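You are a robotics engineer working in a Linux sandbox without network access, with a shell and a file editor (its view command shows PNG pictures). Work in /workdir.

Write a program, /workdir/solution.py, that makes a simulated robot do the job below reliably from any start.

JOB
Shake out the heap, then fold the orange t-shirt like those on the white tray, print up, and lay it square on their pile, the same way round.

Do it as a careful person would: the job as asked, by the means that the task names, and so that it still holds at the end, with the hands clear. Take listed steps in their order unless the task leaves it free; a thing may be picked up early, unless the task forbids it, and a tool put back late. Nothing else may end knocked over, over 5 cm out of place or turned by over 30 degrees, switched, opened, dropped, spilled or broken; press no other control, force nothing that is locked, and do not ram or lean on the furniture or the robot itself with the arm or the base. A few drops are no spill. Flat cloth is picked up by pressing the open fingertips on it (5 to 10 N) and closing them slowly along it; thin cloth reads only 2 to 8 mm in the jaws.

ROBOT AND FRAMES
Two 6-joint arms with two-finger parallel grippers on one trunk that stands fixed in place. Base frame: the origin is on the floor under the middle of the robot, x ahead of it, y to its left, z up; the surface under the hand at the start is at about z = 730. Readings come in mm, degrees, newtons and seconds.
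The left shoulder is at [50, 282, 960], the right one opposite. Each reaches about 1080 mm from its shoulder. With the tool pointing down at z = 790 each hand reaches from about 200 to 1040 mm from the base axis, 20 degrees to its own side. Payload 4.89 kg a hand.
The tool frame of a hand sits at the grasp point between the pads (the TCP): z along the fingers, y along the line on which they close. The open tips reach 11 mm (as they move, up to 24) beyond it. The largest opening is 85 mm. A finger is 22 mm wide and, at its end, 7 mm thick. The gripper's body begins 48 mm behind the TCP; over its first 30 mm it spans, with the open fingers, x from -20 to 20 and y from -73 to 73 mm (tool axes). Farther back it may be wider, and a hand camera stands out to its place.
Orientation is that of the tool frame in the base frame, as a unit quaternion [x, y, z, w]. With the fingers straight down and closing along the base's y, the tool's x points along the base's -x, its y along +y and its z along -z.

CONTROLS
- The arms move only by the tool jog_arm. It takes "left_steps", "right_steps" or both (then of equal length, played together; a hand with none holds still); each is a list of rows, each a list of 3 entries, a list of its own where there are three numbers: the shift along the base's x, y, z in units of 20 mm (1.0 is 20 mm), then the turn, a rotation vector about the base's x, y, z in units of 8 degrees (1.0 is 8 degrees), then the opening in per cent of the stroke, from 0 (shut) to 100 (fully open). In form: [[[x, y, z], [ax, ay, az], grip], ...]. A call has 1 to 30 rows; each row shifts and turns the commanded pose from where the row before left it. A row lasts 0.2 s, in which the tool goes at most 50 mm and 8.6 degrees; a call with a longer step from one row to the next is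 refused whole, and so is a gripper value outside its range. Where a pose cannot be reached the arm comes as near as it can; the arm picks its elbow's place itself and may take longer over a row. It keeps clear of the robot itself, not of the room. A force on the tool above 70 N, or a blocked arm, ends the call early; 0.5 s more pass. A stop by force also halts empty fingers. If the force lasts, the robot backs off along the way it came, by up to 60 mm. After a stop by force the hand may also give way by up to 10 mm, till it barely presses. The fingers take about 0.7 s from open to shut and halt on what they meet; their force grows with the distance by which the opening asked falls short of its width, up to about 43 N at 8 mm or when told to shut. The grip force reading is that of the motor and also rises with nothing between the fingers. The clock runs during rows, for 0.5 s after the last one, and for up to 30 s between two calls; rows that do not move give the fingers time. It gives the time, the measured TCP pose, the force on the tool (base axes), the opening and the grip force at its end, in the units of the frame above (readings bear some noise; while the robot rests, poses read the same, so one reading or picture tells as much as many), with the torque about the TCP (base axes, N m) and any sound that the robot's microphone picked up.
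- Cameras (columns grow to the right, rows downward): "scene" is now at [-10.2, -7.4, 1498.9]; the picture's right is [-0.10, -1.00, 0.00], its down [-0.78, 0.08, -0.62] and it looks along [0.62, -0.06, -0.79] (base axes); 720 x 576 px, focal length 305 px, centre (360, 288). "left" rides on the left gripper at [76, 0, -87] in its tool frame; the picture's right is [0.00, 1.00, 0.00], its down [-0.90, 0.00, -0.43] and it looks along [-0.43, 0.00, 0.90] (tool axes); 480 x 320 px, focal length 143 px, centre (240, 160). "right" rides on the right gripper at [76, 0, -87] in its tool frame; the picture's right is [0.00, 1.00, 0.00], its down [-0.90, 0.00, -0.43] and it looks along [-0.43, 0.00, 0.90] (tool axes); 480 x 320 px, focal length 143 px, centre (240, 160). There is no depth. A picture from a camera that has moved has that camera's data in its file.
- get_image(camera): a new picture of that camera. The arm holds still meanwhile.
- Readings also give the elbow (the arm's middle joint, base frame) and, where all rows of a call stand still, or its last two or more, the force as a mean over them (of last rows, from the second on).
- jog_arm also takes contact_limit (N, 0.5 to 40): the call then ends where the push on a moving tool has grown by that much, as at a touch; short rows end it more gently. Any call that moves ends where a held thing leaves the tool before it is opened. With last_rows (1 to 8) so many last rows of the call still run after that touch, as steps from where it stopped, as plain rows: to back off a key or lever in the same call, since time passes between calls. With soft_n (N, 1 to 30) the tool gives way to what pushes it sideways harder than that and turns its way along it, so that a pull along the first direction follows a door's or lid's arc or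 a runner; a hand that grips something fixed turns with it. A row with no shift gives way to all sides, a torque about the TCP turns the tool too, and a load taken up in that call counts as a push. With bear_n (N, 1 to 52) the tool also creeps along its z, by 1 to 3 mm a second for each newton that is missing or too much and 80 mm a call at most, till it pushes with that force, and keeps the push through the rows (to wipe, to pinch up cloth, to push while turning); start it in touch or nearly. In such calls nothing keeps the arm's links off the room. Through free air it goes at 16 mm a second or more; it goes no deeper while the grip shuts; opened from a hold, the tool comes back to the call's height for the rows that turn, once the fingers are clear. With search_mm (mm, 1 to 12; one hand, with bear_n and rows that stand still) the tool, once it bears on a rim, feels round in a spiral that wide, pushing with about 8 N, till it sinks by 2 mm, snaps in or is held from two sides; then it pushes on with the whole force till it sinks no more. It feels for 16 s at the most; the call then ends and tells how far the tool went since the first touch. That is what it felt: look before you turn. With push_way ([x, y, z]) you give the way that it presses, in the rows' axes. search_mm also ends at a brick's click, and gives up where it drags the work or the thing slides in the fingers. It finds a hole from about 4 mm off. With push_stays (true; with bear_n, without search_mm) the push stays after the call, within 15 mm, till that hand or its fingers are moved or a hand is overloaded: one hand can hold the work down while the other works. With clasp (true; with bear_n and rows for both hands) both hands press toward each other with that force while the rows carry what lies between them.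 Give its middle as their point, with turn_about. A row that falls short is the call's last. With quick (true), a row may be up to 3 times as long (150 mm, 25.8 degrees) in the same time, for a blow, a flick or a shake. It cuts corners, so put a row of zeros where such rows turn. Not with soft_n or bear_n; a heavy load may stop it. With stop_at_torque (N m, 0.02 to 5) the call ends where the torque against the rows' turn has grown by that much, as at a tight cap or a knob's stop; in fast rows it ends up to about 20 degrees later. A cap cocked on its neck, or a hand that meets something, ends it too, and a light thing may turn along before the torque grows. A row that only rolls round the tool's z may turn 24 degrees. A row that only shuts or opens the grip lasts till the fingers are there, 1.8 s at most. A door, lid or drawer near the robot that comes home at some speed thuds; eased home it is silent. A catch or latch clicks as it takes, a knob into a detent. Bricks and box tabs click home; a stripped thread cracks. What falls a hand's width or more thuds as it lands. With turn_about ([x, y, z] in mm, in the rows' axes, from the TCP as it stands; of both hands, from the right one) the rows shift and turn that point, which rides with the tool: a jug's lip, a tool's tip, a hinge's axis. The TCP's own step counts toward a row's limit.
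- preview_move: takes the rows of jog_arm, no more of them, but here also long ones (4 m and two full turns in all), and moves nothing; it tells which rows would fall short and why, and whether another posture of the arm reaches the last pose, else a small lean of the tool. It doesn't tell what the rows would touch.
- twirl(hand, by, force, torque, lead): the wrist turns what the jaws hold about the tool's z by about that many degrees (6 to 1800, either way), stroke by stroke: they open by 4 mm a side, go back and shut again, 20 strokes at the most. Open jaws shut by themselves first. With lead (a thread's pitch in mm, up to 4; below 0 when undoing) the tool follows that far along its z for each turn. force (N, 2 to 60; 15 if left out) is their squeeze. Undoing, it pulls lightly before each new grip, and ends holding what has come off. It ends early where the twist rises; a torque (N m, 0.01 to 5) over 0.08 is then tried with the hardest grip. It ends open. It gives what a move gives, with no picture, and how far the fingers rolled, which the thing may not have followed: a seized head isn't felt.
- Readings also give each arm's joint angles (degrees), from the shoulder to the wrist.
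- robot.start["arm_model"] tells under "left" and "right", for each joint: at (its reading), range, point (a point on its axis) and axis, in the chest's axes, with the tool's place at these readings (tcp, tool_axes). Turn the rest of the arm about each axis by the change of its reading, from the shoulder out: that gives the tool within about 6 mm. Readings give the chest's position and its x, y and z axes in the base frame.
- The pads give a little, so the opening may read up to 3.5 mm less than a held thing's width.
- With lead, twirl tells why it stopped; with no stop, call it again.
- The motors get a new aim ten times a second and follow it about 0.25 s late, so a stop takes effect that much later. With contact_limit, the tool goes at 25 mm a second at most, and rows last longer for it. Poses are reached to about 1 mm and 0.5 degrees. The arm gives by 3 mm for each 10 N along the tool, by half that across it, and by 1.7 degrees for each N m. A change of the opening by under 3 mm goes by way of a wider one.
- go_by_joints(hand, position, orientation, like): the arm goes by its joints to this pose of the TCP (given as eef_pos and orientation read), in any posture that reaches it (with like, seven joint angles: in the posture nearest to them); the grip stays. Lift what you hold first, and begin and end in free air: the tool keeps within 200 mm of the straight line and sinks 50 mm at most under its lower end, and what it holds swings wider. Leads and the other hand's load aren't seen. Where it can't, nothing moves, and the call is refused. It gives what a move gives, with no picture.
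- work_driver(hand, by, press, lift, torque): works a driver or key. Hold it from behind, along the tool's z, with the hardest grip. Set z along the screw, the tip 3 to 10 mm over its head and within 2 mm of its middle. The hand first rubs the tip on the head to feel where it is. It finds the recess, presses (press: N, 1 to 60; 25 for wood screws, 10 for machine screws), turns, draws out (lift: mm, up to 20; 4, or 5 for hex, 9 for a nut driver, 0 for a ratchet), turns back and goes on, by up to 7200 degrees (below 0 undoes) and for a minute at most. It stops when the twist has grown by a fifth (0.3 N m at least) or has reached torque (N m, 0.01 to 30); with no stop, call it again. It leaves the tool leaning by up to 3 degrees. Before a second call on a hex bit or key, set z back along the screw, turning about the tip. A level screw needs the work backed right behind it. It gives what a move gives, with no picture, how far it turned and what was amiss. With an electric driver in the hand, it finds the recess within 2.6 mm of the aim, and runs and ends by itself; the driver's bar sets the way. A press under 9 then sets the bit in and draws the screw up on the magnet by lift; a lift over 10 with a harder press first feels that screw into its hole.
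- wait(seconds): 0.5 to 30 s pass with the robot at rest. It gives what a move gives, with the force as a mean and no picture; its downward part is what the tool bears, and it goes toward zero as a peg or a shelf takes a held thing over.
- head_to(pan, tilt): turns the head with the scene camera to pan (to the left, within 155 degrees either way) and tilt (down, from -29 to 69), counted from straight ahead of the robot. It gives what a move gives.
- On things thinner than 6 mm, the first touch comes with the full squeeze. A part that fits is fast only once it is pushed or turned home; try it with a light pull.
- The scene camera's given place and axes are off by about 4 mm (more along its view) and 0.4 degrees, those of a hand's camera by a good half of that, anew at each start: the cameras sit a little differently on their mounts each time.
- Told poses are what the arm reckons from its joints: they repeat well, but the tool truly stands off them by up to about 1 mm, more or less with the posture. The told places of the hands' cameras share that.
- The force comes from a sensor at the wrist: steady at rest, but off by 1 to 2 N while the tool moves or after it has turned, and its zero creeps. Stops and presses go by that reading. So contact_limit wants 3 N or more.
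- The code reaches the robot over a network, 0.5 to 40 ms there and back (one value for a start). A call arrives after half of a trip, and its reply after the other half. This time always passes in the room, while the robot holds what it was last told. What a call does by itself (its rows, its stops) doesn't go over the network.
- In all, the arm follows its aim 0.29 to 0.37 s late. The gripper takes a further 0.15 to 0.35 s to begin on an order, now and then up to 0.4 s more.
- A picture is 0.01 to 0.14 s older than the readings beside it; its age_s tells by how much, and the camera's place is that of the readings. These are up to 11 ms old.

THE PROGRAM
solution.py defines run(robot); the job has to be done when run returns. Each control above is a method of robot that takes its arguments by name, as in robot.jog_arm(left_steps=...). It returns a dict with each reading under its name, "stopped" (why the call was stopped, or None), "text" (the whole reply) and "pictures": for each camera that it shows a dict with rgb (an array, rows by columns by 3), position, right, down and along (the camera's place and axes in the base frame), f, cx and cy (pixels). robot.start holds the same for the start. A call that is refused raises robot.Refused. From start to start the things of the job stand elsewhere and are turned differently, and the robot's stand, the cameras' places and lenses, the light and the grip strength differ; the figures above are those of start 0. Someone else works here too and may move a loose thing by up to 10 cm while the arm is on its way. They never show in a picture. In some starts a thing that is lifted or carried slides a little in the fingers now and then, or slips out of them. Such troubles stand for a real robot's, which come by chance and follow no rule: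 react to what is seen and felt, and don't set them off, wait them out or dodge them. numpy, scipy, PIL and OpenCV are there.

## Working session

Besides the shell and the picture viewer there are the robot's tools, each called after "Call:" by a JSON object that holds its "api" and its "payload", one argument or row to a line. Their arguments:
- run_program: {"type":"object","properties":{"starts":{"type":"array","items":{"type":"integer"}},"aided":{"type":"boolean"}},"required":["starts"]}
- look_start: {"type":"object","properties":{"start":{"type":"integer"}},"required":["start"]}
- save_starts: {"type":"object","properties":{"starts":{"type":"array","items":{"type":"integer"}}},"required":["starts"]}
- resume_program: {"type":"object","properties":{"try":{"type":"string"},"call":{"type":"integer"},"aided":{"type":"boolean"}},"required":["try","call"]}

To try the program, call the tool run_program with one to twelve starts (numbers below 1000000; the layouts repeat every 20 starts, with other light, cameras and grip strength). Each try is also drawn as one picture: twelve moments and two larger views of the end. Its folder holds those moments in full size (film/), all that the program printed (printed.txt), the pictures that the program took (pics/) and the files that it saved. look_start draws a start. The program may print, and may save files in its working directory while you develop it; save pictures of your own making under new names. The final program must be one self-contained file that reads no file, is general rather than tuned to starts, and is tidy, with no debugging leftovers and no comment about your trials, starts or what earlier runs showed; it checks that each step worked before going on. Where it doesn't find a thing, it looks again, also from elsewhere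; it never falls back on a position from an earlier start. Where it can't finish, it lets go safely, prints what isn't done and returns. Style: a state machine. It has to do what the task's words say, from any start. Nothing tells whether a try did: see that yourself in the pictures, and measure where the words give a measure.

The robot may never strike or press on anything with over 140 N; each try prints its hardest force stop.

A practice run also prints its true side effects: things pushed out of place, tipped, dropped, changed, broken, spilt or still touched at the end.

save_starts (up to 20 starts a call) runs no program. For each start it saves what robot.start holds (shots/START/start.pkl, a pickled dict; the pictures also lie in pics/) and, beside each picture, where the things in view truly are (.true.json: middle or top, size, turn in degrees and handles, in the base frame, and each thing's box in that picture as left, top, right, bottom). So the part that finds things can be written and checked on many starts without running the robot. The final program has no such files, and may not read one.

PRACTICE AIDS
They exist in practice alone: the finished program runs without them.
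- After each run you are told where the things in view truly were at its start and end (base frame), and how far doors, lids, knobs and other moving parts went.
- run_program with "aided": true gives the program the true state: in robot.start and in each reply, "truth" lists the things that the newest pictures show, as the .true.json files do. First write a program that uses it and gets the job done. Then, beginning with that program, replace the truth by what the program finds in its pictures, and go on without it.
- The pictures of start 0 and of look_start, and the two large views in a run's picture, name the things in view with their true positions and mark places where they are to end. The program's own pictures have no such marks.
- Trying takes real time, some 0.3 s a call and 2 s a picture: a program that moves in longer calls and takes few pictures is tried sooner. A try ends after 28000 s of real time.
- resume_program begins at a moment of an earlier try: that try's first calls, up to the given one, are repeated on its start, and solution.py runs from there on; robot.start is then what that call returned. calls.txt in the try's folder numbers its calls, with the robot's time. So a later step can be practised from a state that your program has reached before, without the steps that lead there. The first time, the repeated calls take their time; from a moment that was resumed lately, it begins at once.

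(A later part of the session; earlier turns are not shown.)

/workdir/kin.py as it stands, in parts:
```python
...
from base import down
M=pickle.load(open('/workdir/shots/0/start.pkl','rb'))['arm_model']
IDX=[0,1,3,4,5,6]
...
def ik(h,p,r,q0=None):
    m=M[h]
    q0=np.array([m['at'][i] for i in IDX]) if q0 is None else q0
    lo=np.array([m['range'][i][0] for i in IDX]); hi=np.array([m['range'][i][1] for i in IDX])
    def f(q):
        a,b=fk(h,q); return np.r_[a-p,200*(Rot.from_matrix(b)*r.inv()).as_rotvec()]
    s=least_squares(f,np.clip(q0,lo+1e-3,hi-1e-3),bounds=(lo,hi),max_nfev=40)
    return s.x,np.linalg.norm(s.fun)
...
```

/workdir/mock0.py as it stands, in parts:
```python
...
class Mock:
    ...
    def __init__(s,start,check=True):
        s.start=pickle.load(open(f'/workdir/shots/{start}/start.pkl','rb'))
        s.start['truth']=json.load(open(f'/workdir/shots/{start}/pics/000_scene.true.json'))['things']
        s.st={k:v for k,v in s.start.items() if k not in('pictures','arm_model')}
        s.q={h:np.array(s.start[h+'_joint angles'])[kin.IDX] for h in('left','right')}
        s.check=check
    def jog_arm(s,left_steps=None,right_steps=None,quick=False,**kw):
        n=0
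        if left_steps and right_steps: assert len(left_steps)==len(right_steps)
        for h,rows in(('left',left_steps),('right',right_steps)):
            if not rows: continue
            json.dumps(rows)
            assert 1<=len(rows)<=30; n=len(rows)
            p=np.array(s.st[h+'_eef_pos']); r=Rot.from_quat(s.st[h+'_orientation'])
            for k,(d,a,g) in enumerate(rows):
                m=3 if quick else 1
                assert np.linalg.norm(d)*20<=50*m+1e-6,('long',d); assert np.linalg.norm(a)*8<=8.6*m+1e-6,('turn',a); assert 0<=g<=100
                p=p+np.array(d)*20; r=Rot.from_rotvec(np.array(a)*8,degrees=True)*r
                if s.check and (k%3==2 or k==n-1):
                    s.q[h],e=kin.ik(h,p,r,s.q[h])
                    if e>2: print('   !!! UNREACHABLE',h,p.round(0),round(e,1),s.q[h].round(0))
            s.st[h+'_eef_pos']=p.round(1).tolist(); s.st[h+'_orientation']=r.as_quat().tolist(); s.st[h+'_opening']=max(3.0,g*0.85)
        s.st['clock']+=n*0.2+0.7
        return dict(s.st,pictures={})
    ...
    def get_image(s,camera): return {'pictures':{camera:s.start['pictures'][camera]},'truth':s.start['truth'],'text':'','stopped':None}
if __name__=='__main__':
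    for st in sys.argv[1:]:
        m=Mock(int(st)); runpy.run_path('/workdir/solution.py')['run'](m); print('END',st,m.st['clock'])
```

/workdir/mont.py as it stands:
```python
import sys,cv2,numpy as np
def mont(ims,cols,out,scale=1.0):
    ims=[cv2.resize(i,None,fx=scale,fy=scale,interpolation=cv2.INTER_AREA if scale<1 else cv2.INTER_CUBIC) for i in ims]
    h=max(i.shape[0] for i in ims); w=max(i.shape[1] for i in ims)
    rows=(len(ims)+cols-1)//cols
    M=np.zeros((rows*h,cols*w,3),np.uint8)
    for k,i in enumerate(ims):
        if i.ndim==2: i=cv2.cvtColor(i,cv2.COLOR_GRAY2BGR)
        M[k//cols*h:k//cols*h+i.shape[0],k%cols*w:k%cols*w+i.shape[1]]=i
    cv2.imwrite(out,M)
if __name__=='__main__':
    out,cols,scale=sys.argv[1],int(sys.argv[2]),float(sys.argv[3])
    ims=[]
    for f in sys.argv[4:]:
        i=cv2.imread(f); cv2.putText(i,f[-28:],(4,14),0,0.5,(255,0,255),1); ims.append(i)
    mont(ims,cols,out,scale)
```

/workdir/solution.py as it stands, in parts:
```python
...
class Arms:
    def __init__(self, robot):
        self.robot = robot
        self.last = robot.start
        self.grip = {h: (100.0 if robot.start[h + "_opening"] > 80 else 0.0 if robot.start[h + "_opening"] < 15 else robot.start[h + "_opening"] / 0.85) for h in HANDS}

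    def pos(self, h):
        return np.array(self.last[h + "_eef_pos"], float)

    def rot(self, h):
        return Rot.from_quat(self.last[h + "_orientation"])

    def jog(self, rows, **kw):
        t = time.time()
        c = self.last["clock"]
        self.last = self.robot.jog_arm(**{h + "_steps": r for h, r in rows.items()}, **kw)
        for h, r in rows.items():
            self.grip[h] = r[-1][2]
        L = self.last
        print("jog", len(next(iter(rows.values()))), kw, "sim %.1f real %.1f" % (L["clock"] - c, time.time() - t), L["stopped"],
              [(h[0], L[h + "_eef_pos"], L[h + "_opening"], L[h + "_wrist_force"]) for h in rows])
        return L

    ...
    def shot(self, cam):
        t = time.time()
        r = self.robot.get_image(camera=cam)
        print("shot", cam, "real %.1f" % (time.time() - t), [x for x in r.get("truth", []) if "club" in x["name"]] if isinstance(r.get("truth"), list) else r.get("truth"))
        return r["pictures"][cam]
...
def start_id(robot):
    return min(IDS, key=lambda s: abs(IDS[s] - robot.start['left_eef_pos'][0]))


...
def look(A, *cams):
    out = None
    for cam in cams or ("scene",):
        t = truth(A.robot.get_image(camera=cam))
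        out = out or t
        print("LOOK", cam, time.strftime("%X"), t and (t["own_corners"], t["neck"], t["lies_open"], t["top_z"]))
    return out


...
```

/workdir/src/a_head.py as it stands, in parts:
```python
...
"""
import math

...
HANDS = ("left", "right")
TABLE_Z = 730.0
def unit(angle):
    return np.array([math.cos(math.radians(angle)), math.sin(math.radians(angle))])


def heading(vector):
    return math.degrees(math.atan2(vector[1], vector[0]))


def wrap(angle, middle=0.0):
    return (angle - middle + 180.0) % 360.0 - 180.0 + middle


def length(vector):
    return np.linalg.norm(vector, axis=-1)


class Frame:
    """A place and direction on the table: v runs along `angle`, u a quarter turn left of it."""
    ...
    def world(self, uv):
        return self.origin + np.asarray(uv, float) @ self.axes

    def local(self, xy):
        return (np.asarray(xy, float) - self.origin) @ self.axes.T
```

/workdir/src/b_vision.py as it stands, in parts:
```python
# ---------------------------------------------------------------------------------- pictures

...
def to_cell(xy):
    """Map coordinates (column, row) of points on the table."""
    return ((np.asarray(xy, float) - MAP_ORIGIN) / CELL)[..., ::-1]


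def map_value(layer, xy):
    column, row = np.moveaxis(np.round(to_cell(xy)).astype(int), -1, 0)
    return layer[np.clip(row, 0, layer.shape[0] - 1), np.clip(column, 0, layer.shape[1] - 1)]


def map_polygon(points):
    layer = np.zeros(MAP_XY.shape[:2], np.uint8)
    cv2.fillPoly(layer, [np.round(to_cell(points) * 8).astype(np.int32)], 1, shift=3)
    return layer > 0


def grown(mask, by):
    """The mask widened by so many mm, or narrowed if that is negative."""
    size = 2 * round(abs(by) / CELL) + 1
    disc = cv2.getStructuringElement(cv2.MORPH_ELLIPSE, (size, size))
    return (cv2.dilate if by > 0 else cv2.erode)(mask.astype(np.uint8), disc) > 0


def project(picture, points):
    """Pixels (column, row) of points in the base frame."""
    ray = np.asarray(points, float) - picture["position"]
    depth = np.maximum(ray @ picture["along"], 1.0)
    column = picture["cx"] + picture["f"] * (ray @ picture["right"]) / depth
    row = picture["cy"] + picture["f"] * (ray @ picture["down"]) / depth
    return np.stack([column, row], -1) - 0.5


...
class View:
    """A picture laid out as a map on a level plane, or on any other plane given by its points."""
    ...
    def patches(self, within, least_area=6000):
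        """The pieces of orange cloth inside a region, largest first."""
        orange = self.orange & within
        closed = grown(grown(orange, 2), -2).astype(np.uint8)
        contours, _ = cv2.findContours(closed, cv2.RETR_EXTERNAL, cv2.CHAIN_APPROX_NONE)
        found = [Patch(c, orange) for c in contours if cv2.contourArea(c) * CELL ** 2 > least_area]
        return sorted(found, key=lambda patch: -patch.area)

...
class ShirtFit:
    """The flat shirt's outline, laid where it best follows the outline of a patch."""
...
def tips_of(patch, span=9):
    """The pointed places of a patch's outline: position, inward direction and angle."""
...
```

View /workdir/v/a.png

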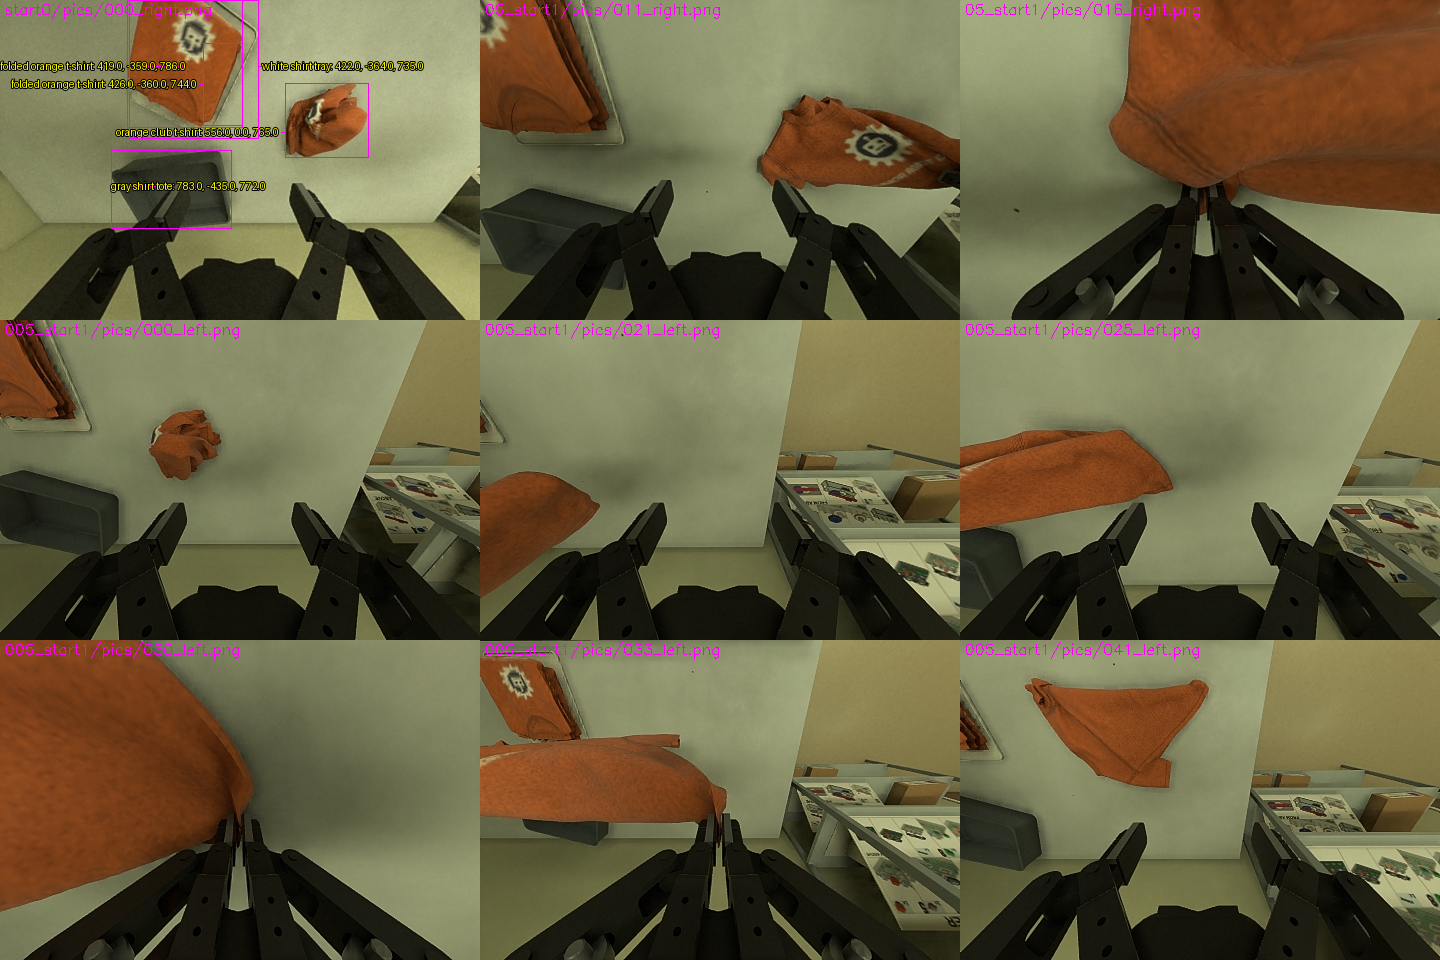

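```bash
cd /workdir; cat > src/c_things.py <<'E'


# ------------------------------------------------------------------- folded things and the table

class Box:
    """The rectangle that a folded patch forms; its frame sits in the middle, v as near `angle` as may be."""

    def __init__(self, patch, angle):
        self.patch = patch
        facing = np.degrees(np.arctan2(patch.normals[:, 1], patch.normals[:, 0]))
        turns = angle + np.arange(-45.0, 45.0, 0.5)
        off = wrap(4 * (facing - turns[:, None])) / 4
        frame = Frame(patch.centre, turns[np.exp(-(off / 7) ** 2).sum(1).argmax()])
        points, normals = frame.local(patch.outline), patch.normals @ frame.axes.T

        def edge(axis, sign, rank):
            facing_it = sign * normals[:, axis] > 0.7
            return sign * np.percentile(sign * points[facing_it, axis], rank)

        low, high = np.array([edge(0, -1, 50), edge(1, -1, 80)]), np.array([edge(0, 1, 50), edge(1, 1, 50)])
        self.frame, self.size = Frame(frame.world((low + high) / 2), frame.angle), high - low
        self.stick_out = float(np.maximum(points - high, low - points).max())
        self.corners = self.frame.world(self.size / 2 * [[-1, -1], [1, -1], [1, 1], [-1, 1]])
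        inside = map_polygon(self.corners)
        self.fill = (inside & patch.mask).sum() / (inside | patch.mask).sum()


def printed_box(patch):
    """The box of a shirt folded print up, v running from its collar to the fold; the print is nearer the fold."""
    if patch.logo is None:
        return None
    return Box(patch, heading(patch.logo - Box(patch, 0.0).frame.origin))


def bare_table(view, around):
    """The evenly coloured part of a map that surrounds a patch, with the patch itself."""
    shade = cv2.GaussianBlur(np.log(view.rgb + 10), (0, 0), 1.5)
    slope = np.hypot(*np.gradient(shade, axis=(0, 1))).max(-1) / CELL
    tint = shade[..., 1] - shade[..., 2]
    beside = grown(around.mask, 70) & ~grown(around.mask, 30)
    even = view.seen & (slope < 0.008) & (abs(tint - np.median(tint[beside])) < 0.1) & ~view.orange
    _, labels = cv2.connectedComponents(grown(even, -8).astype(np.uint8))
    votes = np.bincount(labels[beside], minlength=2)
    table = grown(labels == 1 + votes[1:].argmax(), 12) | grown(around.mask, 30)
    return grown(grown(table, 30), -30)
E
cat > pv.py <<'E'
import sys,glob,json,time,re
exec(''.join(open(f).read() for f in sorted(glob.glob('/workdir/src/[a-e]_*.py'))))
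from mont import mont
def load(f):
    p={k:(np.array(v) if isinstance(v,list) else v) for k,v in json.load(open(f.replace('.png','.json'))).items()}; p['rgb']=cv2.imread(f)[...,::-1].copy(); return p
def draw(view,centre,half=(300,330),lines=(),dots=(),text='',scale=1.0):
    im=np.ascontiguousarray(np.clip(view.rgb,0,255).astype(np.uint8)[...,::-1])
    im=cv2.resize(im,None,fx=scale,fy=scale,interpolation=cv2.INTER_CUBIC)
    px=lambda p:np.round((to_cell(p)+0.5)*scale-0.5).astype(np.int32)
    for l,c in lines: cv2.polylines(im,[px(l)],True,c,1)
    for d,c in dots: cv2.circle(im,tuple(px(d).tolist()),3,c,-1)
    c=px(centre); h=(np.array(half)/CELL*scale).astype(int)
    im=cv2.getRectSubPix(im,(2*int(h[1]),2*int(h[0])),(float(c[0]),float(c[1])))[::-1,::-1].copy()
    for k,t in enumerate(text.split('\n')): cv2.putText(im,t,(3,12+13*k),0,0.42,(255,0,0),1)
    return im
E
cat > t1.py <<'E'
from pv import *
import pickle
ims=[]
for s in range(20):
    st=pickle.load(open(f'shots/{s}/start.pkl','rb'))
    p={k:(np.array(v) if isinstance(v,list) else v) for k,v in st['pictures']['scene'].items()}
    T=json.load(open(f'shots/{s}/pics/000_scene.true.json'))['things']
    c=np.array([t for t in T if 'club' in t['name']][0]['centre'][:2])
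    v=View(p)
    P=v.patches(np.ones(MAP_XY.shape[:2],bool))
    heap=min(P,key=lambda q:length(q.centre-c))
    tb=bare_table(v,heap)
    cs,_=cv2.findContours(tb.astype(np.uint8),cv2.RETR_LIST,cv2.CHAIN_APPROX_NONE)
    L=[(MAP_ORIGIN+CELL*k[:,0,::-1],(255,0,0)) for k in cs]
    for q in P:
        b=Box(q,0); L.append((b.corners,(0,255,0)))
    print(s,[(q.centre.round(0).tolist(),int(q.area),round(Box(q,0).fill,2),q.logo is not None) for q in P])
    ims.append(draw(v,(650,0),(540,790),L,text=str(s),scale=0.5))
mont(ims,5,'v/a.png')
E
python3 t1.py
```

```text
0 [([446.0, -379.0], 53384, np.float64(0.92), True), ([576.0, 3.0], 30472, np.float64(0.8), True)]
1 [([385.0, -407.0], 58212, np.float64(0.92), True), ([581.0, 2.0], 32360, np.float64(0.8), True)]
2 [([545.0, -336.0], 53232, np.float64(0.92), True), ([674.0, 5.0], 30772, np.float64(0.79), True)]
3 [([431.0, -338.0], 53596, np.float64(0.92), True), ([573.0, -52.0], 29444, np.float64(0.79), True)]
4 [([442.0, -335.0], 56500, np.float64(0.93), True), ([592.0, 16.0], 34528, np.float64(0.76), False)]
5 [([404.0, -383.0], 53728, np.float64(0.91), True), ([602.0, 18.0], 34184, np.float64(0.74), False)]
6 [([400.0, -327.0], 55992, np.float64(0.93), True), ([594.0, 17.0], 34972, np.float64(0.73), False)]
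7 [([513.0, -412.0], 57632, np.float64(0.93), True), ([699.0, -88.0], 36152, np.float64(0.72), False)]
8 [([412.0, -391.0], 55820, np.float64(0.92), True), ([581.0, 1.0], 30944, np.float64(0.79), True)]
9 [([396.0, -389.0], 54528, np.float64(0.92), True), ([599.0, 18.0], 34168, np.float64(0.76), False)]
10 [([411.0, -374.0], 53804, np.float64(0.92), True), ([584.0, 23.0], 34028, np.float64(0.73), False)]
11 [([443.0, -342.0], 53900, np.float64(0.92), True), ([574.0, 8.0], 30700, np.float64(0.8), True)]
12 [([422.0, -344.0], 53744, np.float64(0.92), True), ([601.0, 23.0], 34408, np.float64(0.73), False)]
13 [([440.0, -321.0], 56344, np.float64(0.93), True), ([594.0, 19.0], 34924, np.float64(0.73), False)]
14 [([426.0, -403.0], 55028, np.float64(0.91), True), ([570.0, -1.0], 30508, np.float64(0.8), True)]
15 [([555.0, -390.0], 57752, np.float64(0.91), True), ([703.0, 17.0], 36956, np.float64(0.73), False)]
16 [([426.0, -408.0], 55824, np.float64(0.92), True), ([601.0, 15.0], 35240, np.float64(0.76), False)]
17 [([441.0, -401.0], 57208, np.float64(0.92), True), ([574.0, 7.0], 31932, np.float64(0.8), False)]
18 [([428.0, -283.0], 53920, np.float64(0.92), True), ([565.0, -2.0], 30676, np.float64(0.8), True)]
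19 [([448.0, -268.0], 55956, np.float64(0.93), True), ([579.0, -1.0], 31360, np.float64(0.8), True)]
```

View /workdir/v/a.png

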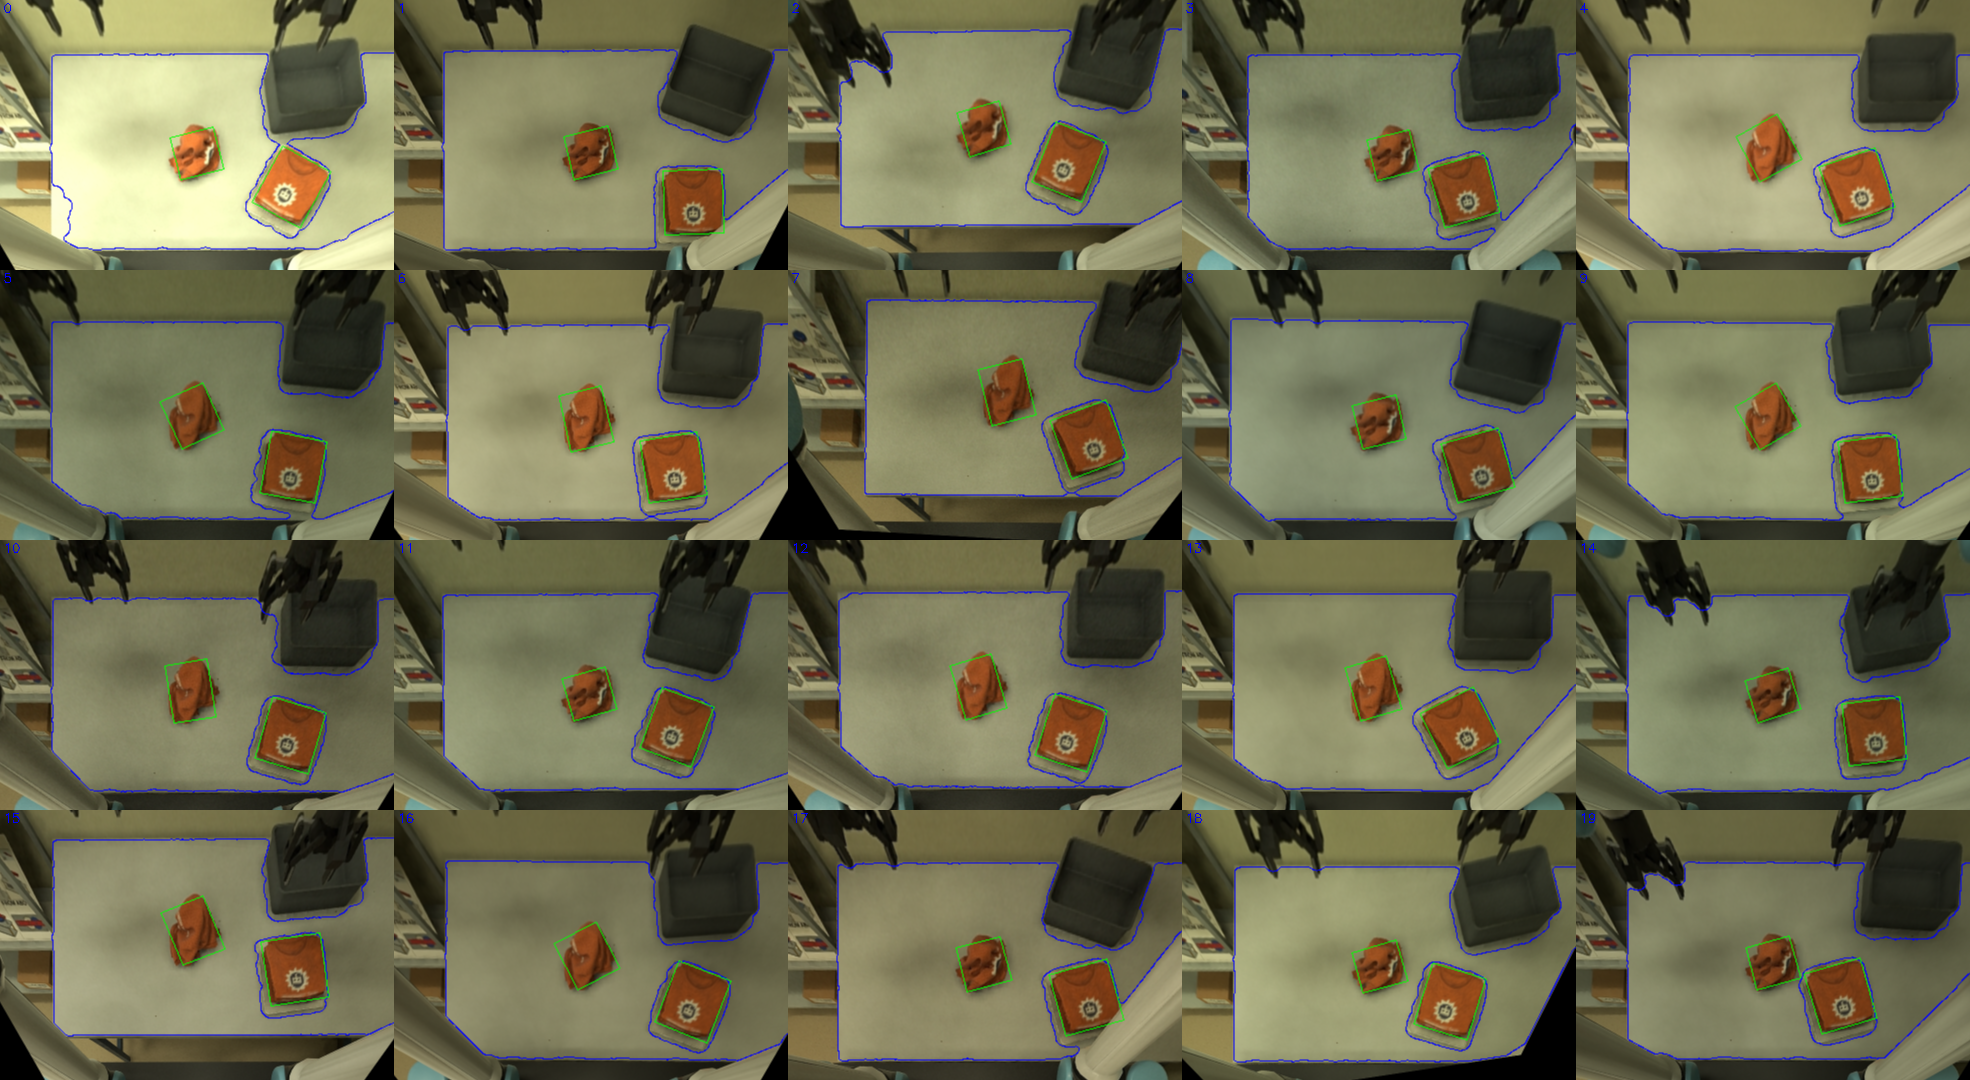

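```bash
cd /workdir; cat > src/d_arms.py <<'E'


# ------------------------------------------------------------------------------------ the arms
# A stance holds a row for each hand: where its fingertips are, its turn about the upright,
# how far the fingers lean toward +x and +y, and its opening in per cent.

XY, Z, YAW, LEAN, GRIP = slice(0, 2), 2, 3, slice(4, 6), 6
FINGERTIP = 23.0
STROKE = 85.0
CAMERA_OUT, CAMERA_BACK = 76.0, 110.0
SHOULDERS = np.array([[60.0, 420.0, 960.0], [60.0, -420.0, 960.0]])
FINGERS_DOWN = Rotation.from_quat([0, 1, 0, 0])


class Setback(Exception):
    """A step did not go as planned."""


def stance(points, z, grip, line=None, lean=(0.0, 0.0)):
    """Both hands over two points, cameras outward, closing across the line from the right hand to the left."""
    points = np.asarray(points, float)
    line = wrap(heading(points[0] - points[1]) if line is None else line, 90)
    both = np.zeros((2, 7))
    both[:, XY], both[:, Z], both[:, LEAN], both[:, GRIP] = points, z, lean, grip
    both[:, YAW] = np.clip((line - 180, line), -172, 185)
    return both


def shifted(both, by=(0.0, 0.0), up=0.0, grip=None):
    both = both.copy()
    both[:, XY] += by
    both[:, Z] += up
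    if grip is not None:
        both[:, GRIP] = grip
    return both


def ends(centre, line, span):
    """Points for the left and the right hand, so far apart on a line through the centre."""
    return np.asarray(centre, float) + np.outer([0.5, -0.5], unit(line)) * span


def tool_turns(poses):
    lean = np.c_[poses[:, LEAN][:, ::-1] * [1, -1], np.zeros(len(poses))]
    yaw = np.outer(poses[:, YAW], [0, 0, 1])
    return Rotation.from_rotvec(lean, degrees=True) * Rotation.from_rotvec(yaw, degrees=True) * FINGERS_DOWN


def overreach(poses, shoulder):
    """By how many mm the wrist would lie beyond the stretched arm, and the way outward from the shoulder."""
    pointing = tool_turns(poses).apply([0, 0, 1])
    wrist = poses[:, :3] - 265 * pointing - shoulder
    outward = wrist[:, :2] / length(wrist[:, :2])[:, None]
    lean = np.arctan2((pointing[:, :2] * outward).sum(1), -pointing[:, 2])
    out = np.sqrt(np.maximum(length(wrist[:, :2]) ** 2 - 134 ** 2, 0))
    return np.hypot(out - 100 * np.cos(lean), wrist[:, 2] - 100 * np.sin(lean)) - 795, outward


def within_reach(poses, shoulder):
    """The poses with the fingers leaning outward where the arm would not reach them otherwise."""
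    poses = poses.copy()
    for _ in range(20):
        excess, outward = overreach(poses, shoulder)
        poses[:, LEAN] += outward * np.clip(excess / 5, 0, 4)[:, None]
    return poses


def between(first, last, count=60):
    """Stances from one to another; the line between the hands turns and stretches evenly."""
    share = np.linspace(0, 1, count)
    path = first + (last - first) * share[:, None, None]
    lines = [both[0, XY] - both[1, XY] for both in (first, last)]
    angle = np.radians(np.interp(share, [0, 1], [wrap(heading(line), 90) for line in lines]))
    half = np.c_[np.cos(angle), np.sin(angle)] * np.interp(share, [0, 1], length(lines))[:, None] / 2
    path[:, :, XY] = path[:, :, XY].mean(1, keepdims=True) + np.stack([half, -half], 1)
    return path


class Arms:
    """Moves both hands through stances and takes pictures."""

    def __init__(self, robot):
        self.robot, self.reading = robot, robot.start
        self.grips = np.where(self.read("opening") > 15, self.read("opening") / STROKE * 100, 0).clip(0, 100)

    def read(self, name):
        return np.array([self.reading[f"{hand}_{name}"] for hand in HANDS], float)

    def now(self):
        turns = Rotation.from_quat(self.read("orientation"))
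        pointing = turns.apply([0, 0, 1])
        both = np.zeros((2, 7))
        both[:, :3], both[:, GRIP] = self.read("eef_pos") + FINGERTIP * pointing, self.grips
        sideways = np.maximum(length(pointing[:, :2]), 1e-9)
        both[:, LEAN] = pointing[:, :2] * (np.degrees(np.arctan2(sideways, -pointing[:, 2])) / sideways)[:, None]
        joints = self.read("joint angles")
        yaw = (tool_turns(both).inv() * turns).as_rotvec(degrees=True)[:, 2]
        both[:, YAW] = wrap(-yaw, (joints[:, -1] - joints[:, 0]) * [1, -1])
        return both

    def holding(self):
        return (self.grips == 0) & (self.read("opening") > 1.0)

    def rows(self, stops, step, turn):
        """The rows of jog_arm for each hand that lead through the stops, and where the fingertips end."""
        rows, here = ([], []), self.now()
        for stop in stops:
            path = between(here, stop)
            tracks = [within_reach(path[:, k], SHOULDERS[k]) for k in (0, 1)]
            if not rows[0]:
                tracks = [track + np.outer(np.linspace(1, 0, len(track)), here[k] - track[0])
                          for k, track in enumerate(tracks)]
            effort = np.max([np.maximum(length(shift) / step, length(spin) / turn)
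                             for shift, spin in map(self.steps, tracks)], 0)
            done = np.r_[0, np.cumsum(effort + 1e-6)]
            marks = np.linspace(0, done[-1], math.ceil(done[-1]) + 1)
            for hand_rows, track in zip(rows, tracks):
                poses = np.stack([np.interp(marks, done, column) for column in track.T], 1)
                for shift, spin, grip in zip(*self.steps(poses), poses[1:, GRIP]):
                    hand_rows.append([(shift / 20).tolist(), (spin / 8).tolist(), round(float(grip), 1)])
            here = stop
        return rows

    @staticmethod
    def steps(poses):
        turns = tool_turns(poses)
        centres = poses[:, :3] - FINGERTIP * turns.apply([0, 0, 1])
        return np.diff(centres, axis=0), (turns[1:] * turns[:-1].inv()).as_rotvec(degrees=True)

    def jog(self, left, right, **options):
        """Plays the rows; tells why they were stopped, or None."""
        for first in range(0, len(left), 30):
            part = left[first:first + 30], right[first:first + 30]
            try:
                self.reading = self.robot.jog_arm(left_steps=part[0], right_steps=part[1], **options)
            except self.robot.Refused as refusal:
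                raise Setback(f"a move was refused: {refusal}") from refusal
            if self.reading["stopped"]:
                return self.reading["stopped"]
            self.grips = np.array([hand_rows[-1][2] for hand_rows in part])
        return None

    def move(self, *stops, step=48.0, **options):
        """Goes through the stances and checks that the last one was reached."""
        stopped = self.jog(*self.rows(stops, step, 25.0 if options.get("quick") else 8.3), **options)
        if stopped:
            raise Setback(f"a move was stopped: {stopped}")
        if not options and length(self.now()[:, :3] - stops[-1][:, :3]).max() > 15:
            raise Setback("an arm fell short")

    def feel(self, stop, newtons):
        """Goes toward a stance till the hands meet this much resistance."""
        self.jog(*self.rows([stop], 48.0, 8.3), contact_limit=newtons)

    def picture(self, camera):
        picture = dict(self.robot.get_image(camera=camera)["pictures"][camera])
        for name in ("position", "right", "down", "along"):
            picture[name] = np.asarray(picture[name], float)
        if camera in HANDS:
            row, column = np.indices(picture["rgb"].shape[:2])
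            below, aside = row - picture["cy"], abs(column - picture["cx"])
            picture["clear"] = ((below < 16) | (below < 62) & (aside > 105)).astype(np.uint8)
        return picture
E
cat > src/e_plan.py <<'E'


# ------------------------------------------------------------------------------------ planning

class Hold:
    """Two corners to pinch, for the left and the right hand, each with its way into the cloth."""

    def __init__(self, corners, inward, by_hem=False):
        self.corners, self.inward, self.by_hem = np.array(corners, float), np.array(inward, float), by_hem

    def swapped(self):
        return Hold(self.corners[::-1], self.inward[::-1], self.by_hem)

    def natural(self):
        """The same hold with the left hand on the left."""
        return self if self.corners[0, 1] > self.corners[1, 1] else self.swapped()

    def feasible(self):
        line = wrap(heading(self.corners[0] - self.corners[1]), 90)
        both = stance(self.corners, TABLE_Z, 0)
        reached = all(overreach(both[k:k + 1], SHOULDERS[k])[0][0] < 0 for k in (0, 1))
        crossed = line > 165 and self.corners[:, 1].mean() > 130
        return reached and -20 < line < 208 and not crossed


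def hem_hold(fit):
    """The hem's corners, the wearer's right one in the left hand if the arms can get there."""
    sides = (1, -1) if fit.patch.logo is None else (-1, 1)
    corners = [fit.frame.world((side * SHIRT_HALF_WIDTH, SHIRT_LENGTH)) for side in sides]
    inward = [-(side * fit.frame.across + fit.frame.along) / math.sqrt(2) for side in sides]
    hold = Hold(corners, inward, by_hem=True)
    return hold if hold.feasible() else hold.swapped()


def corner_hold(patch, released):
    """The two pointed places that are most likely neighbouring corners of the shirt."""
    tips, cloth = tips_of(patch), MAP_XY[patch.mask][::7]
    options = []
    for first, second in itertools.combinations(tips, 2):
        hold = Hold([first[0], second[0]], [first[1], second[1]]).natural()
        span = length(hold.corners[0] - hold.corners[1])
        if span < 170 or not hold.feasible():
            continue
        beyond = (Frame(hold.corners[0], heading(hold.corners[0] - hold.corners[1])).local(cloth)[:, 0] > 0).mean()
        score = -abs(span - 345) / 150 - 3 * min(beyond, 1 - beyond)
        score -= sum(max(tip[2] - 95, 0) / 40 for tip in (first, second))
        if released is not None:
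            fresh = length(hold.corners[:, None] - released).min(1) > 90
            line = Frame(released[0], heading(released[0] - released[1]))
            depth = abs(line.local(hold.corners)[:, 0]).max() / max(abs(line.local(cloth)[:, 0]).max(), 100)
            score += 2 * depth - (0 if fresh.any() else 2)
        options.append((score, hold))
    return max(options, key=lambda option: option[0])[1] if options else heap_hold(patch)


def heap_hold(patch):
    """Two opposite places on the rim of a heap."""
    options = []
    for line in range(40, 141, 10):
        way = unit(line)
        corners = [patch.outline[np.argmax(sign * patch.outline @ way)] for sign in (1, -1)]
        options.append(Hold(corners, [-way, way]))
    return max(options, key=lambda hold: length(hold.corners[0] - hold.corners[1]))


def corner_in(view, near, inward, radius=65.0):
    """The outermost cloth near an expected corner, or None if the view shows no corner there."""
    points = MAP_XY[grown(grown(view.orange, -2), 2) & (length(MAP_XY - near) < radius)]
    if len(points) < 60:
        return None
    aside, out = Frame(near, heading(-inward)).local(points).T
    corner = points[np.argsort(0.006 * aside ** 2 - out)[:6]].mean(0)
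    return corner if length(corner - near) < radius - 10 else None


def best_place(free, shape, wanted):
    """The point near the wanted one about which a shape lies well within the free table."""
    room = cv2.distanceTransform(free.astype(np.uint8), cv2.DIST_L2, 5) * CELL
    room -= cv2.distanceTransform((~free).astype(np.uint8), cv2.DIST_L2, 5) * CELL
    places = wanted + np.mgrid[-160:161:10, -160:161:10].reshape(2, -1).T
    margin = np.minimum(map_value(room, places[:, None] + shape).min(1), 40)
    return places[np.argmax(margin - 0.15 * length(places - wanted))]


def meeting_point(cameras, points):
    """Where the sight lines from the cameras through the points come nearest to each other."""
    ways = np.asarray(points) - cameras
    across = [np.eye(3) - np.outer(way, way) / (way @ way) for way in ways]
    return np.linalg.solve(sum(across), sum(a @ camera for a, camera in zip(across, cameras)))
E
sed -i 's/^import math$/import itertools\nimport math/' src/a_head.py
cat > src/f_job.py <<'E'


# ------------------------------------------------------------------------------------- the job

PARKED = stance([[520, 430], [520, -330]], 1110, 100)
WHOLE_MAP = np.ones(MAP_XY.shape[:2], bool)
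HOVER_Z, SHAKE_Z = 850.0, 1275.0
LAY_ANGLE = -70.0
PRESS = 7.0
SHAKE = [(110, 0), (110, 0), (-110, 0), (-110, 0), (110, 0), (110, 0), (0, 0), (0, 0)]
HEM_DEPTH, FOLD_LEAN, HEM_INSET, OVERFOLD = 35.0, 40.0, 7.0, 30.0
BRUSH = 25.0
MOST_SPREADS = 14


class Job:
    """The state machine: each state is a method that returns the next state."""

    def __init__(self, robot):
        self.arms = Arms(robot)
        self.pile = self.pile_z = self.pile_zone = self.table = self.layout = None
        self.shirt = self.released = None
        self.spreads = 0

    # ---- looking

    def look_over(self, hand, point, z, height, yaw):
        """A picture from straight above a point, with the other hand parked."""
        both, k = PARKED.copy(), HANDS.index(hand)
        both[k, XY] = point + (CAMERA_OUT - 0.06 * height) * unit(yaw)
        both[k, Z], both[k, YAW] = z + height - CAMERA_BACK, yaw
        self.arms.move(both)
        return self.arms.picture(hand)

    def measure_pile(self, near):
        """Finds the pile's height by its print, seen from two places, then its outline at that height."""
        guess = self.pile_z or TABLE_Z + 60
        pictures = [self.look_over("right", near + (0, aside), guess, 330, 0) for aside in (-150, 0)]
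        around = length(MAP_XY - near) < 260

        def printed(picture, z):
            patches = [patch for patch in View(picture, z).patches(around) if patch.logo is not None]
            if not patches:
                raise Setback("the pile is not in sight")
            return min(patches, key=lambda patch: length(patch.centre - near))

        logos = [(*printed(picture, guess).logo, guess) for picture in pictures]
        self.pile_z = meeting_point(np.array([picture["position"] for picture in pictures]), logos)[2]
        self.pile = printed_box(printed(pictures[-1], self.pile_z - 6))

    def find_shirt(self):
        """Looks over the table with the hands out of the way."""
        self.arms.move(PARKED)
        view = View(self.arms.picture("scene"))
        patches = view.patches(grown(self.table, 20) & ~self.pile_zone)
        if not patches:
            raise Setback("the shirt is not in sight")
        return patches[0]

    # ---- handling cloth

    def find_corners(self, hold, z=HOVER_Z):
        """Hovers over the hold and finds its corners anew with the hands' cameras."""
        over = stance(hold.corners + 25 * hold.inward, z, 100)
        self.arms.move(shifted(over, up=110), over)
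        corners = [corner_in(View(self.arms.picture(hand), TABLE_Z + 8), corner, inward)
                   for hand, corner, inward in zip(HANDS, hold.corners, hold.inward)]
        if any(corner is None for corner in corners):
            raise Setback("the cloth is not where it was seen")
        return np.array(corners)

    def pinch(self, points, width, line=None, slide=(0.0, 0.0), above=22.0):
        """Presses the open fingertips on the cloth and closes them; sliding keeps one finger in place."""
        down = stance(points, TABLE_Z + above, width / STROKE * 100, line)
        self.arms.move(shifted(down, up=70), down)
        down = self.arms.now()
        closing = [shifted(down, np.multiply(slide, share), grip=down[:, GRIP] * (1 - share)) for share in (0.35, 0.7, 1)]
        self.arms.move(*[down] * math.ceil(above / 3), *closing, bear_n=PRESS)
        self.arms.move(shifted(self.arms.now(), up=10))
        self.check_hold()

    def check_hold(self):
        if not self.arms.holding().all():
            raise Setback("the cloth is not in both hands")

    def let_go(self, way, width=40.0, brush=None):
        """Opens the fingers and draws them off the cloth's edge."""
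        brush = BRUSH if brush is None else brush
        opened = shifted(self.arms.now(), grip=width / STROKE * 100)
        clear = shifted(opened, brush * way, 6)
        self.arms.move(opened, clear, shifted(clear, 10 * way, 50), shifted(clear, 10 * way, 130))

    def lay_down(self, points, way, reach):
        """Lowers the hanging shirt while drawing it along the table, so that it lies out behind the hands."""
        end = stance(points, TABLE_Z + 10, 0)
        start = shifted(end, -reach * way, reach)
        over = shifted(start, up=max(SHAKE_Z - start[0, Z], 0))
        self.arms.move(over, over, over, start, end)
        self.let_go(way)
        self.released = points

    # ---- states

    def survey(self):
        """Finds the pile, the heap and the free table."""
        self.arms.move(PARKED)
        view = View(self.arms.picture("scene"))
        patches = view.patches(MAP_XY[..., 0] < 1000, 15000)
        piles = [patch for patch in patches if patch.logo is not None and printed_box(patch).fill > 0.85]
        if not piles or len(patches) < 2:
            raise Setback("the pile or the heap is not in sight")
        pile = max(piles, key=lambda patch: printed_box(patch).fill)
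        heap = next(patch for patch in patches if patch is not pile)
        self.measure_pile(pile.centre * 0.92)
        self.pile_zone = grown(pile.mask, 14)
        self.table = bare_table(view, heap)
        free = self.table & ~grown(map_polygon(self.pile.corners), 25)
        middle = np.array([0, SHIRT_LENGTH / 2])
        centre = best_place(free, Frame((0, 0), LAY_ANGLE).world(SHAPE_POINTS - middle), np.array([530, 190]))
        self.layout = Frame(Frame(centre, LAY_ANGLE).world(-middle), LAY_ANGLE)
        self.stage = best_place(free, np.array([[-190, -290], [-190, 290], [250, 0]]), np.array([520, 200]))
        return self.inspect

    def inspect(self):
        """Decides by the shirt's outline whether it can be folded or must be spread again."""
        patch = self.find_shirt()
        fit = self.shirt = ShirtFit(patch)
        in_place = abs(wrap(fit.frame.angle - LAY_ANGLE)) < 25
        if fit.overlap > 0.9 and fit.followed.mean() > 0.8 and patch.logo is None and in_place:
            self.sides = [1, -1]
            return self.fold_side
        if min(fit.share("hem", side) for side in (-1, 1)) > 0.6:
            self.hold = hem_hold(fit)
        else:
            self.hold = corner_hold(patch, self.released) if self.spreads else heap_hold(patch)
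        return self.shake_out

    def shake_out(self):
        """Lifts the shirt by two corners, draws it taut, shakes it and lays it out."""
        hold, arms = self.hold, self.arms
        self.spreads += 1
        heaped = self.shirt.patch.area < 45000
        points = self.find_corners(hold, HOVER_Z + 50 * heaped) + hold.inward * (28 if hold.by_hem else 24)
        line, span = heading(points[0] - points[1]), max(length(points[0] - points[1]), 150)
        self.pinch(ends(points.mean(0), line, span), 42, above=16 if hold.by_hem else 26)
        centre = self.stage - (20, 0)
        arms.move(shifted(arms.now(), up=180), stance(ends(centre, 90, span), SHAKE_Z, 0))
        arms.feel(stance(ends(centre, 90, 560), SHAKE_Z, 0), 4.0)
        span = length(np.subtract(*arms.now()[:, XY])) - 12
        taut = stance(ends(centre, 90, span), SHAKE_Z, 0)
        arms.move(*[shifted(taut, (ahead, 0), up) for ahead, up in SHAKE], step=145.0, quick=True)
        self.check_hold()
        if hold.by_hem:
            hem = self.layout.world((0, SHIRT_LENGTH - 20))
            self.lay_down(ends(hem, LAY_ANGLE + 90, span), self.layout.along, 500)
        else:
            self.lay_down(ends(self.stage - (180, 0), 90, span), unit(180), 440)
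        return self.inspect

    def fold_side(self):
        """Turns one side with its sleeve over onto the back."""
        side, frame, arms = self.sides.pop(0), self.shirt.frame, self.arms
        out, line = side * frame.across, frame.angle + 180
        names = ("sleeve", "hem")
        seen = frame.world([np.multiply(HALF_SHAPE[name], (side, 1)) for name in names])
        corners = self.find_corners(Hold(seen, [-out, -(out + frame.along) / math.sqrt(2)]))
        depth = np.array([42.0, HEM_DEPTH])
        width = depth + 2
        anchors = corners - np.outer(depth, out) - np.outer([0, 20], frame.along)
        self.pinch(anchors + np.outer(width / 2, out), width, line, -np.outer(width / 2, out), above=14)
        flap = np.array([HALF_SHAPE[name][0] for name in names]) - depth - self.pile.size[0] / 2 + (0, HEM_INSET)
        over = flap + (10, OVERFOLD)

        def at(inward, height, lean):
            return stance(anchors - np.outer(inward, out), TABLE_Z + height, 0, line, lean * out)

        arms.move(at(over, 0.9 * over + 8, FOLD_LEAN / 2), at(2 * over - 9, 22, FOLD_LEAN),
                  at(2 * flap - 9, 14, FOLD_LEAN), step=30.0)
        self.check_hold()
        self.let_go(-out, 22)
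        return self.fold_side if self.sides else self.fold_half

    def measure_folded(self, near, angle, z):
        picture = self.look_over("left", near, z, 370, wrap(angle - 90, -180) + 180)
        patches = View(picture, z).patches(grown(self.table, 20) & ~self.pile_zone)
        if not patches:
            raise Setback("the shirt is not in sight")
        return Box(patches[0], angle)

    def fold_half(self):
        """Carries the shoulders over to the hem, which brings the collar and the print to the top."""
        frame, arms = self.shirt.frame, self.arms
        strip = self.measure_folded(frame.world((0, SHIRT_LENGTH / 2)), frame.angle, TABLE_Z + 10)
        frame, (wide, long) = strip.frame, strip.size
        depth = 52.0
        anchors = frame.world([[side * (wide / 2 - 24), depth - long / 2] for side in (1, -1)])
        self.pinch(anchors - 21 * frame.along, 42, slide=21 * frame.along)
        flap = long / 2 - depth

        def at(onward, height, lean):
            return stance(anchors + onward * frame.along, TABLE_Z + height, 0, lean=-lean * frame.along)

        arms.move(at(flap, 0.95 * flap + 8, FOLD_LEAN / 2), at(2 * flap - 10, 50, FOLD_LEAN), at(2 * flap, 24, FOLD_LEAN), step=30.0)
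        self.check_hold()
        self.let_go(frame.along, 26)
        self.packet = Frame(frame.world((0, long / 4)), frame.angle + 180)
        return self.stack

    def stack(self):
        """Lifts the folded shirt by its collar end and lays it on the pile."""
        arms = self.arms
        self.measure_pile(self.pile.frame.origin)
        packet = self.measure_folded(self.packet.origin, self.packet.angle, TABLE_Z + 18)
        (wide, long), depth = packet.size, 56.0
        grips = np.array([[side * (wide / 2 - 26), depth - long / 2] for side in (-1, 1)])
        way = packet.frame.along
        self.pinch(packet.frame.world(grips) - 28 * way, 56, slide=28 * way, above=36)
        hang = long - depth
        raised = stance(packet.frame.world(grips) + hang * way, TABLE_Z + hang + 10, 0)
        end = stance(self.pile.frame.world(grips), self.pile_z + 8, 0)
        start = shifted(end, (hang - 10) * self.pile.frame.along, hang)
        over = shifted(start, up=50)
        arms.move(raised, shifted(raised, up=over[0, Z] - raised[0, Z]), over, over, over, step=35.0)
        self.check_hold()
        arms.move(start, end, step=25.0)
        self.let_go(-self.pile.frame.along, 56, brush=0)
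        return self.finish

    def recover(self):
        """Lays down what the hands still hold and draws them clear."""
        arms = self.arms
        now = arms.now()
        if arms.holding().any() and now[:, Z].max() > TABLE_Z + 80:
            span = length(np.subtract(*now[:, XY]))
            arms.move(stance(ends(self.stage, 90, span), SHAKE_Z, 0))
            self.lay_down(ends(self.stage - (180, 0), 90, span), unit(180), 440)
        else:
            opened = shifted(now, grip=60)
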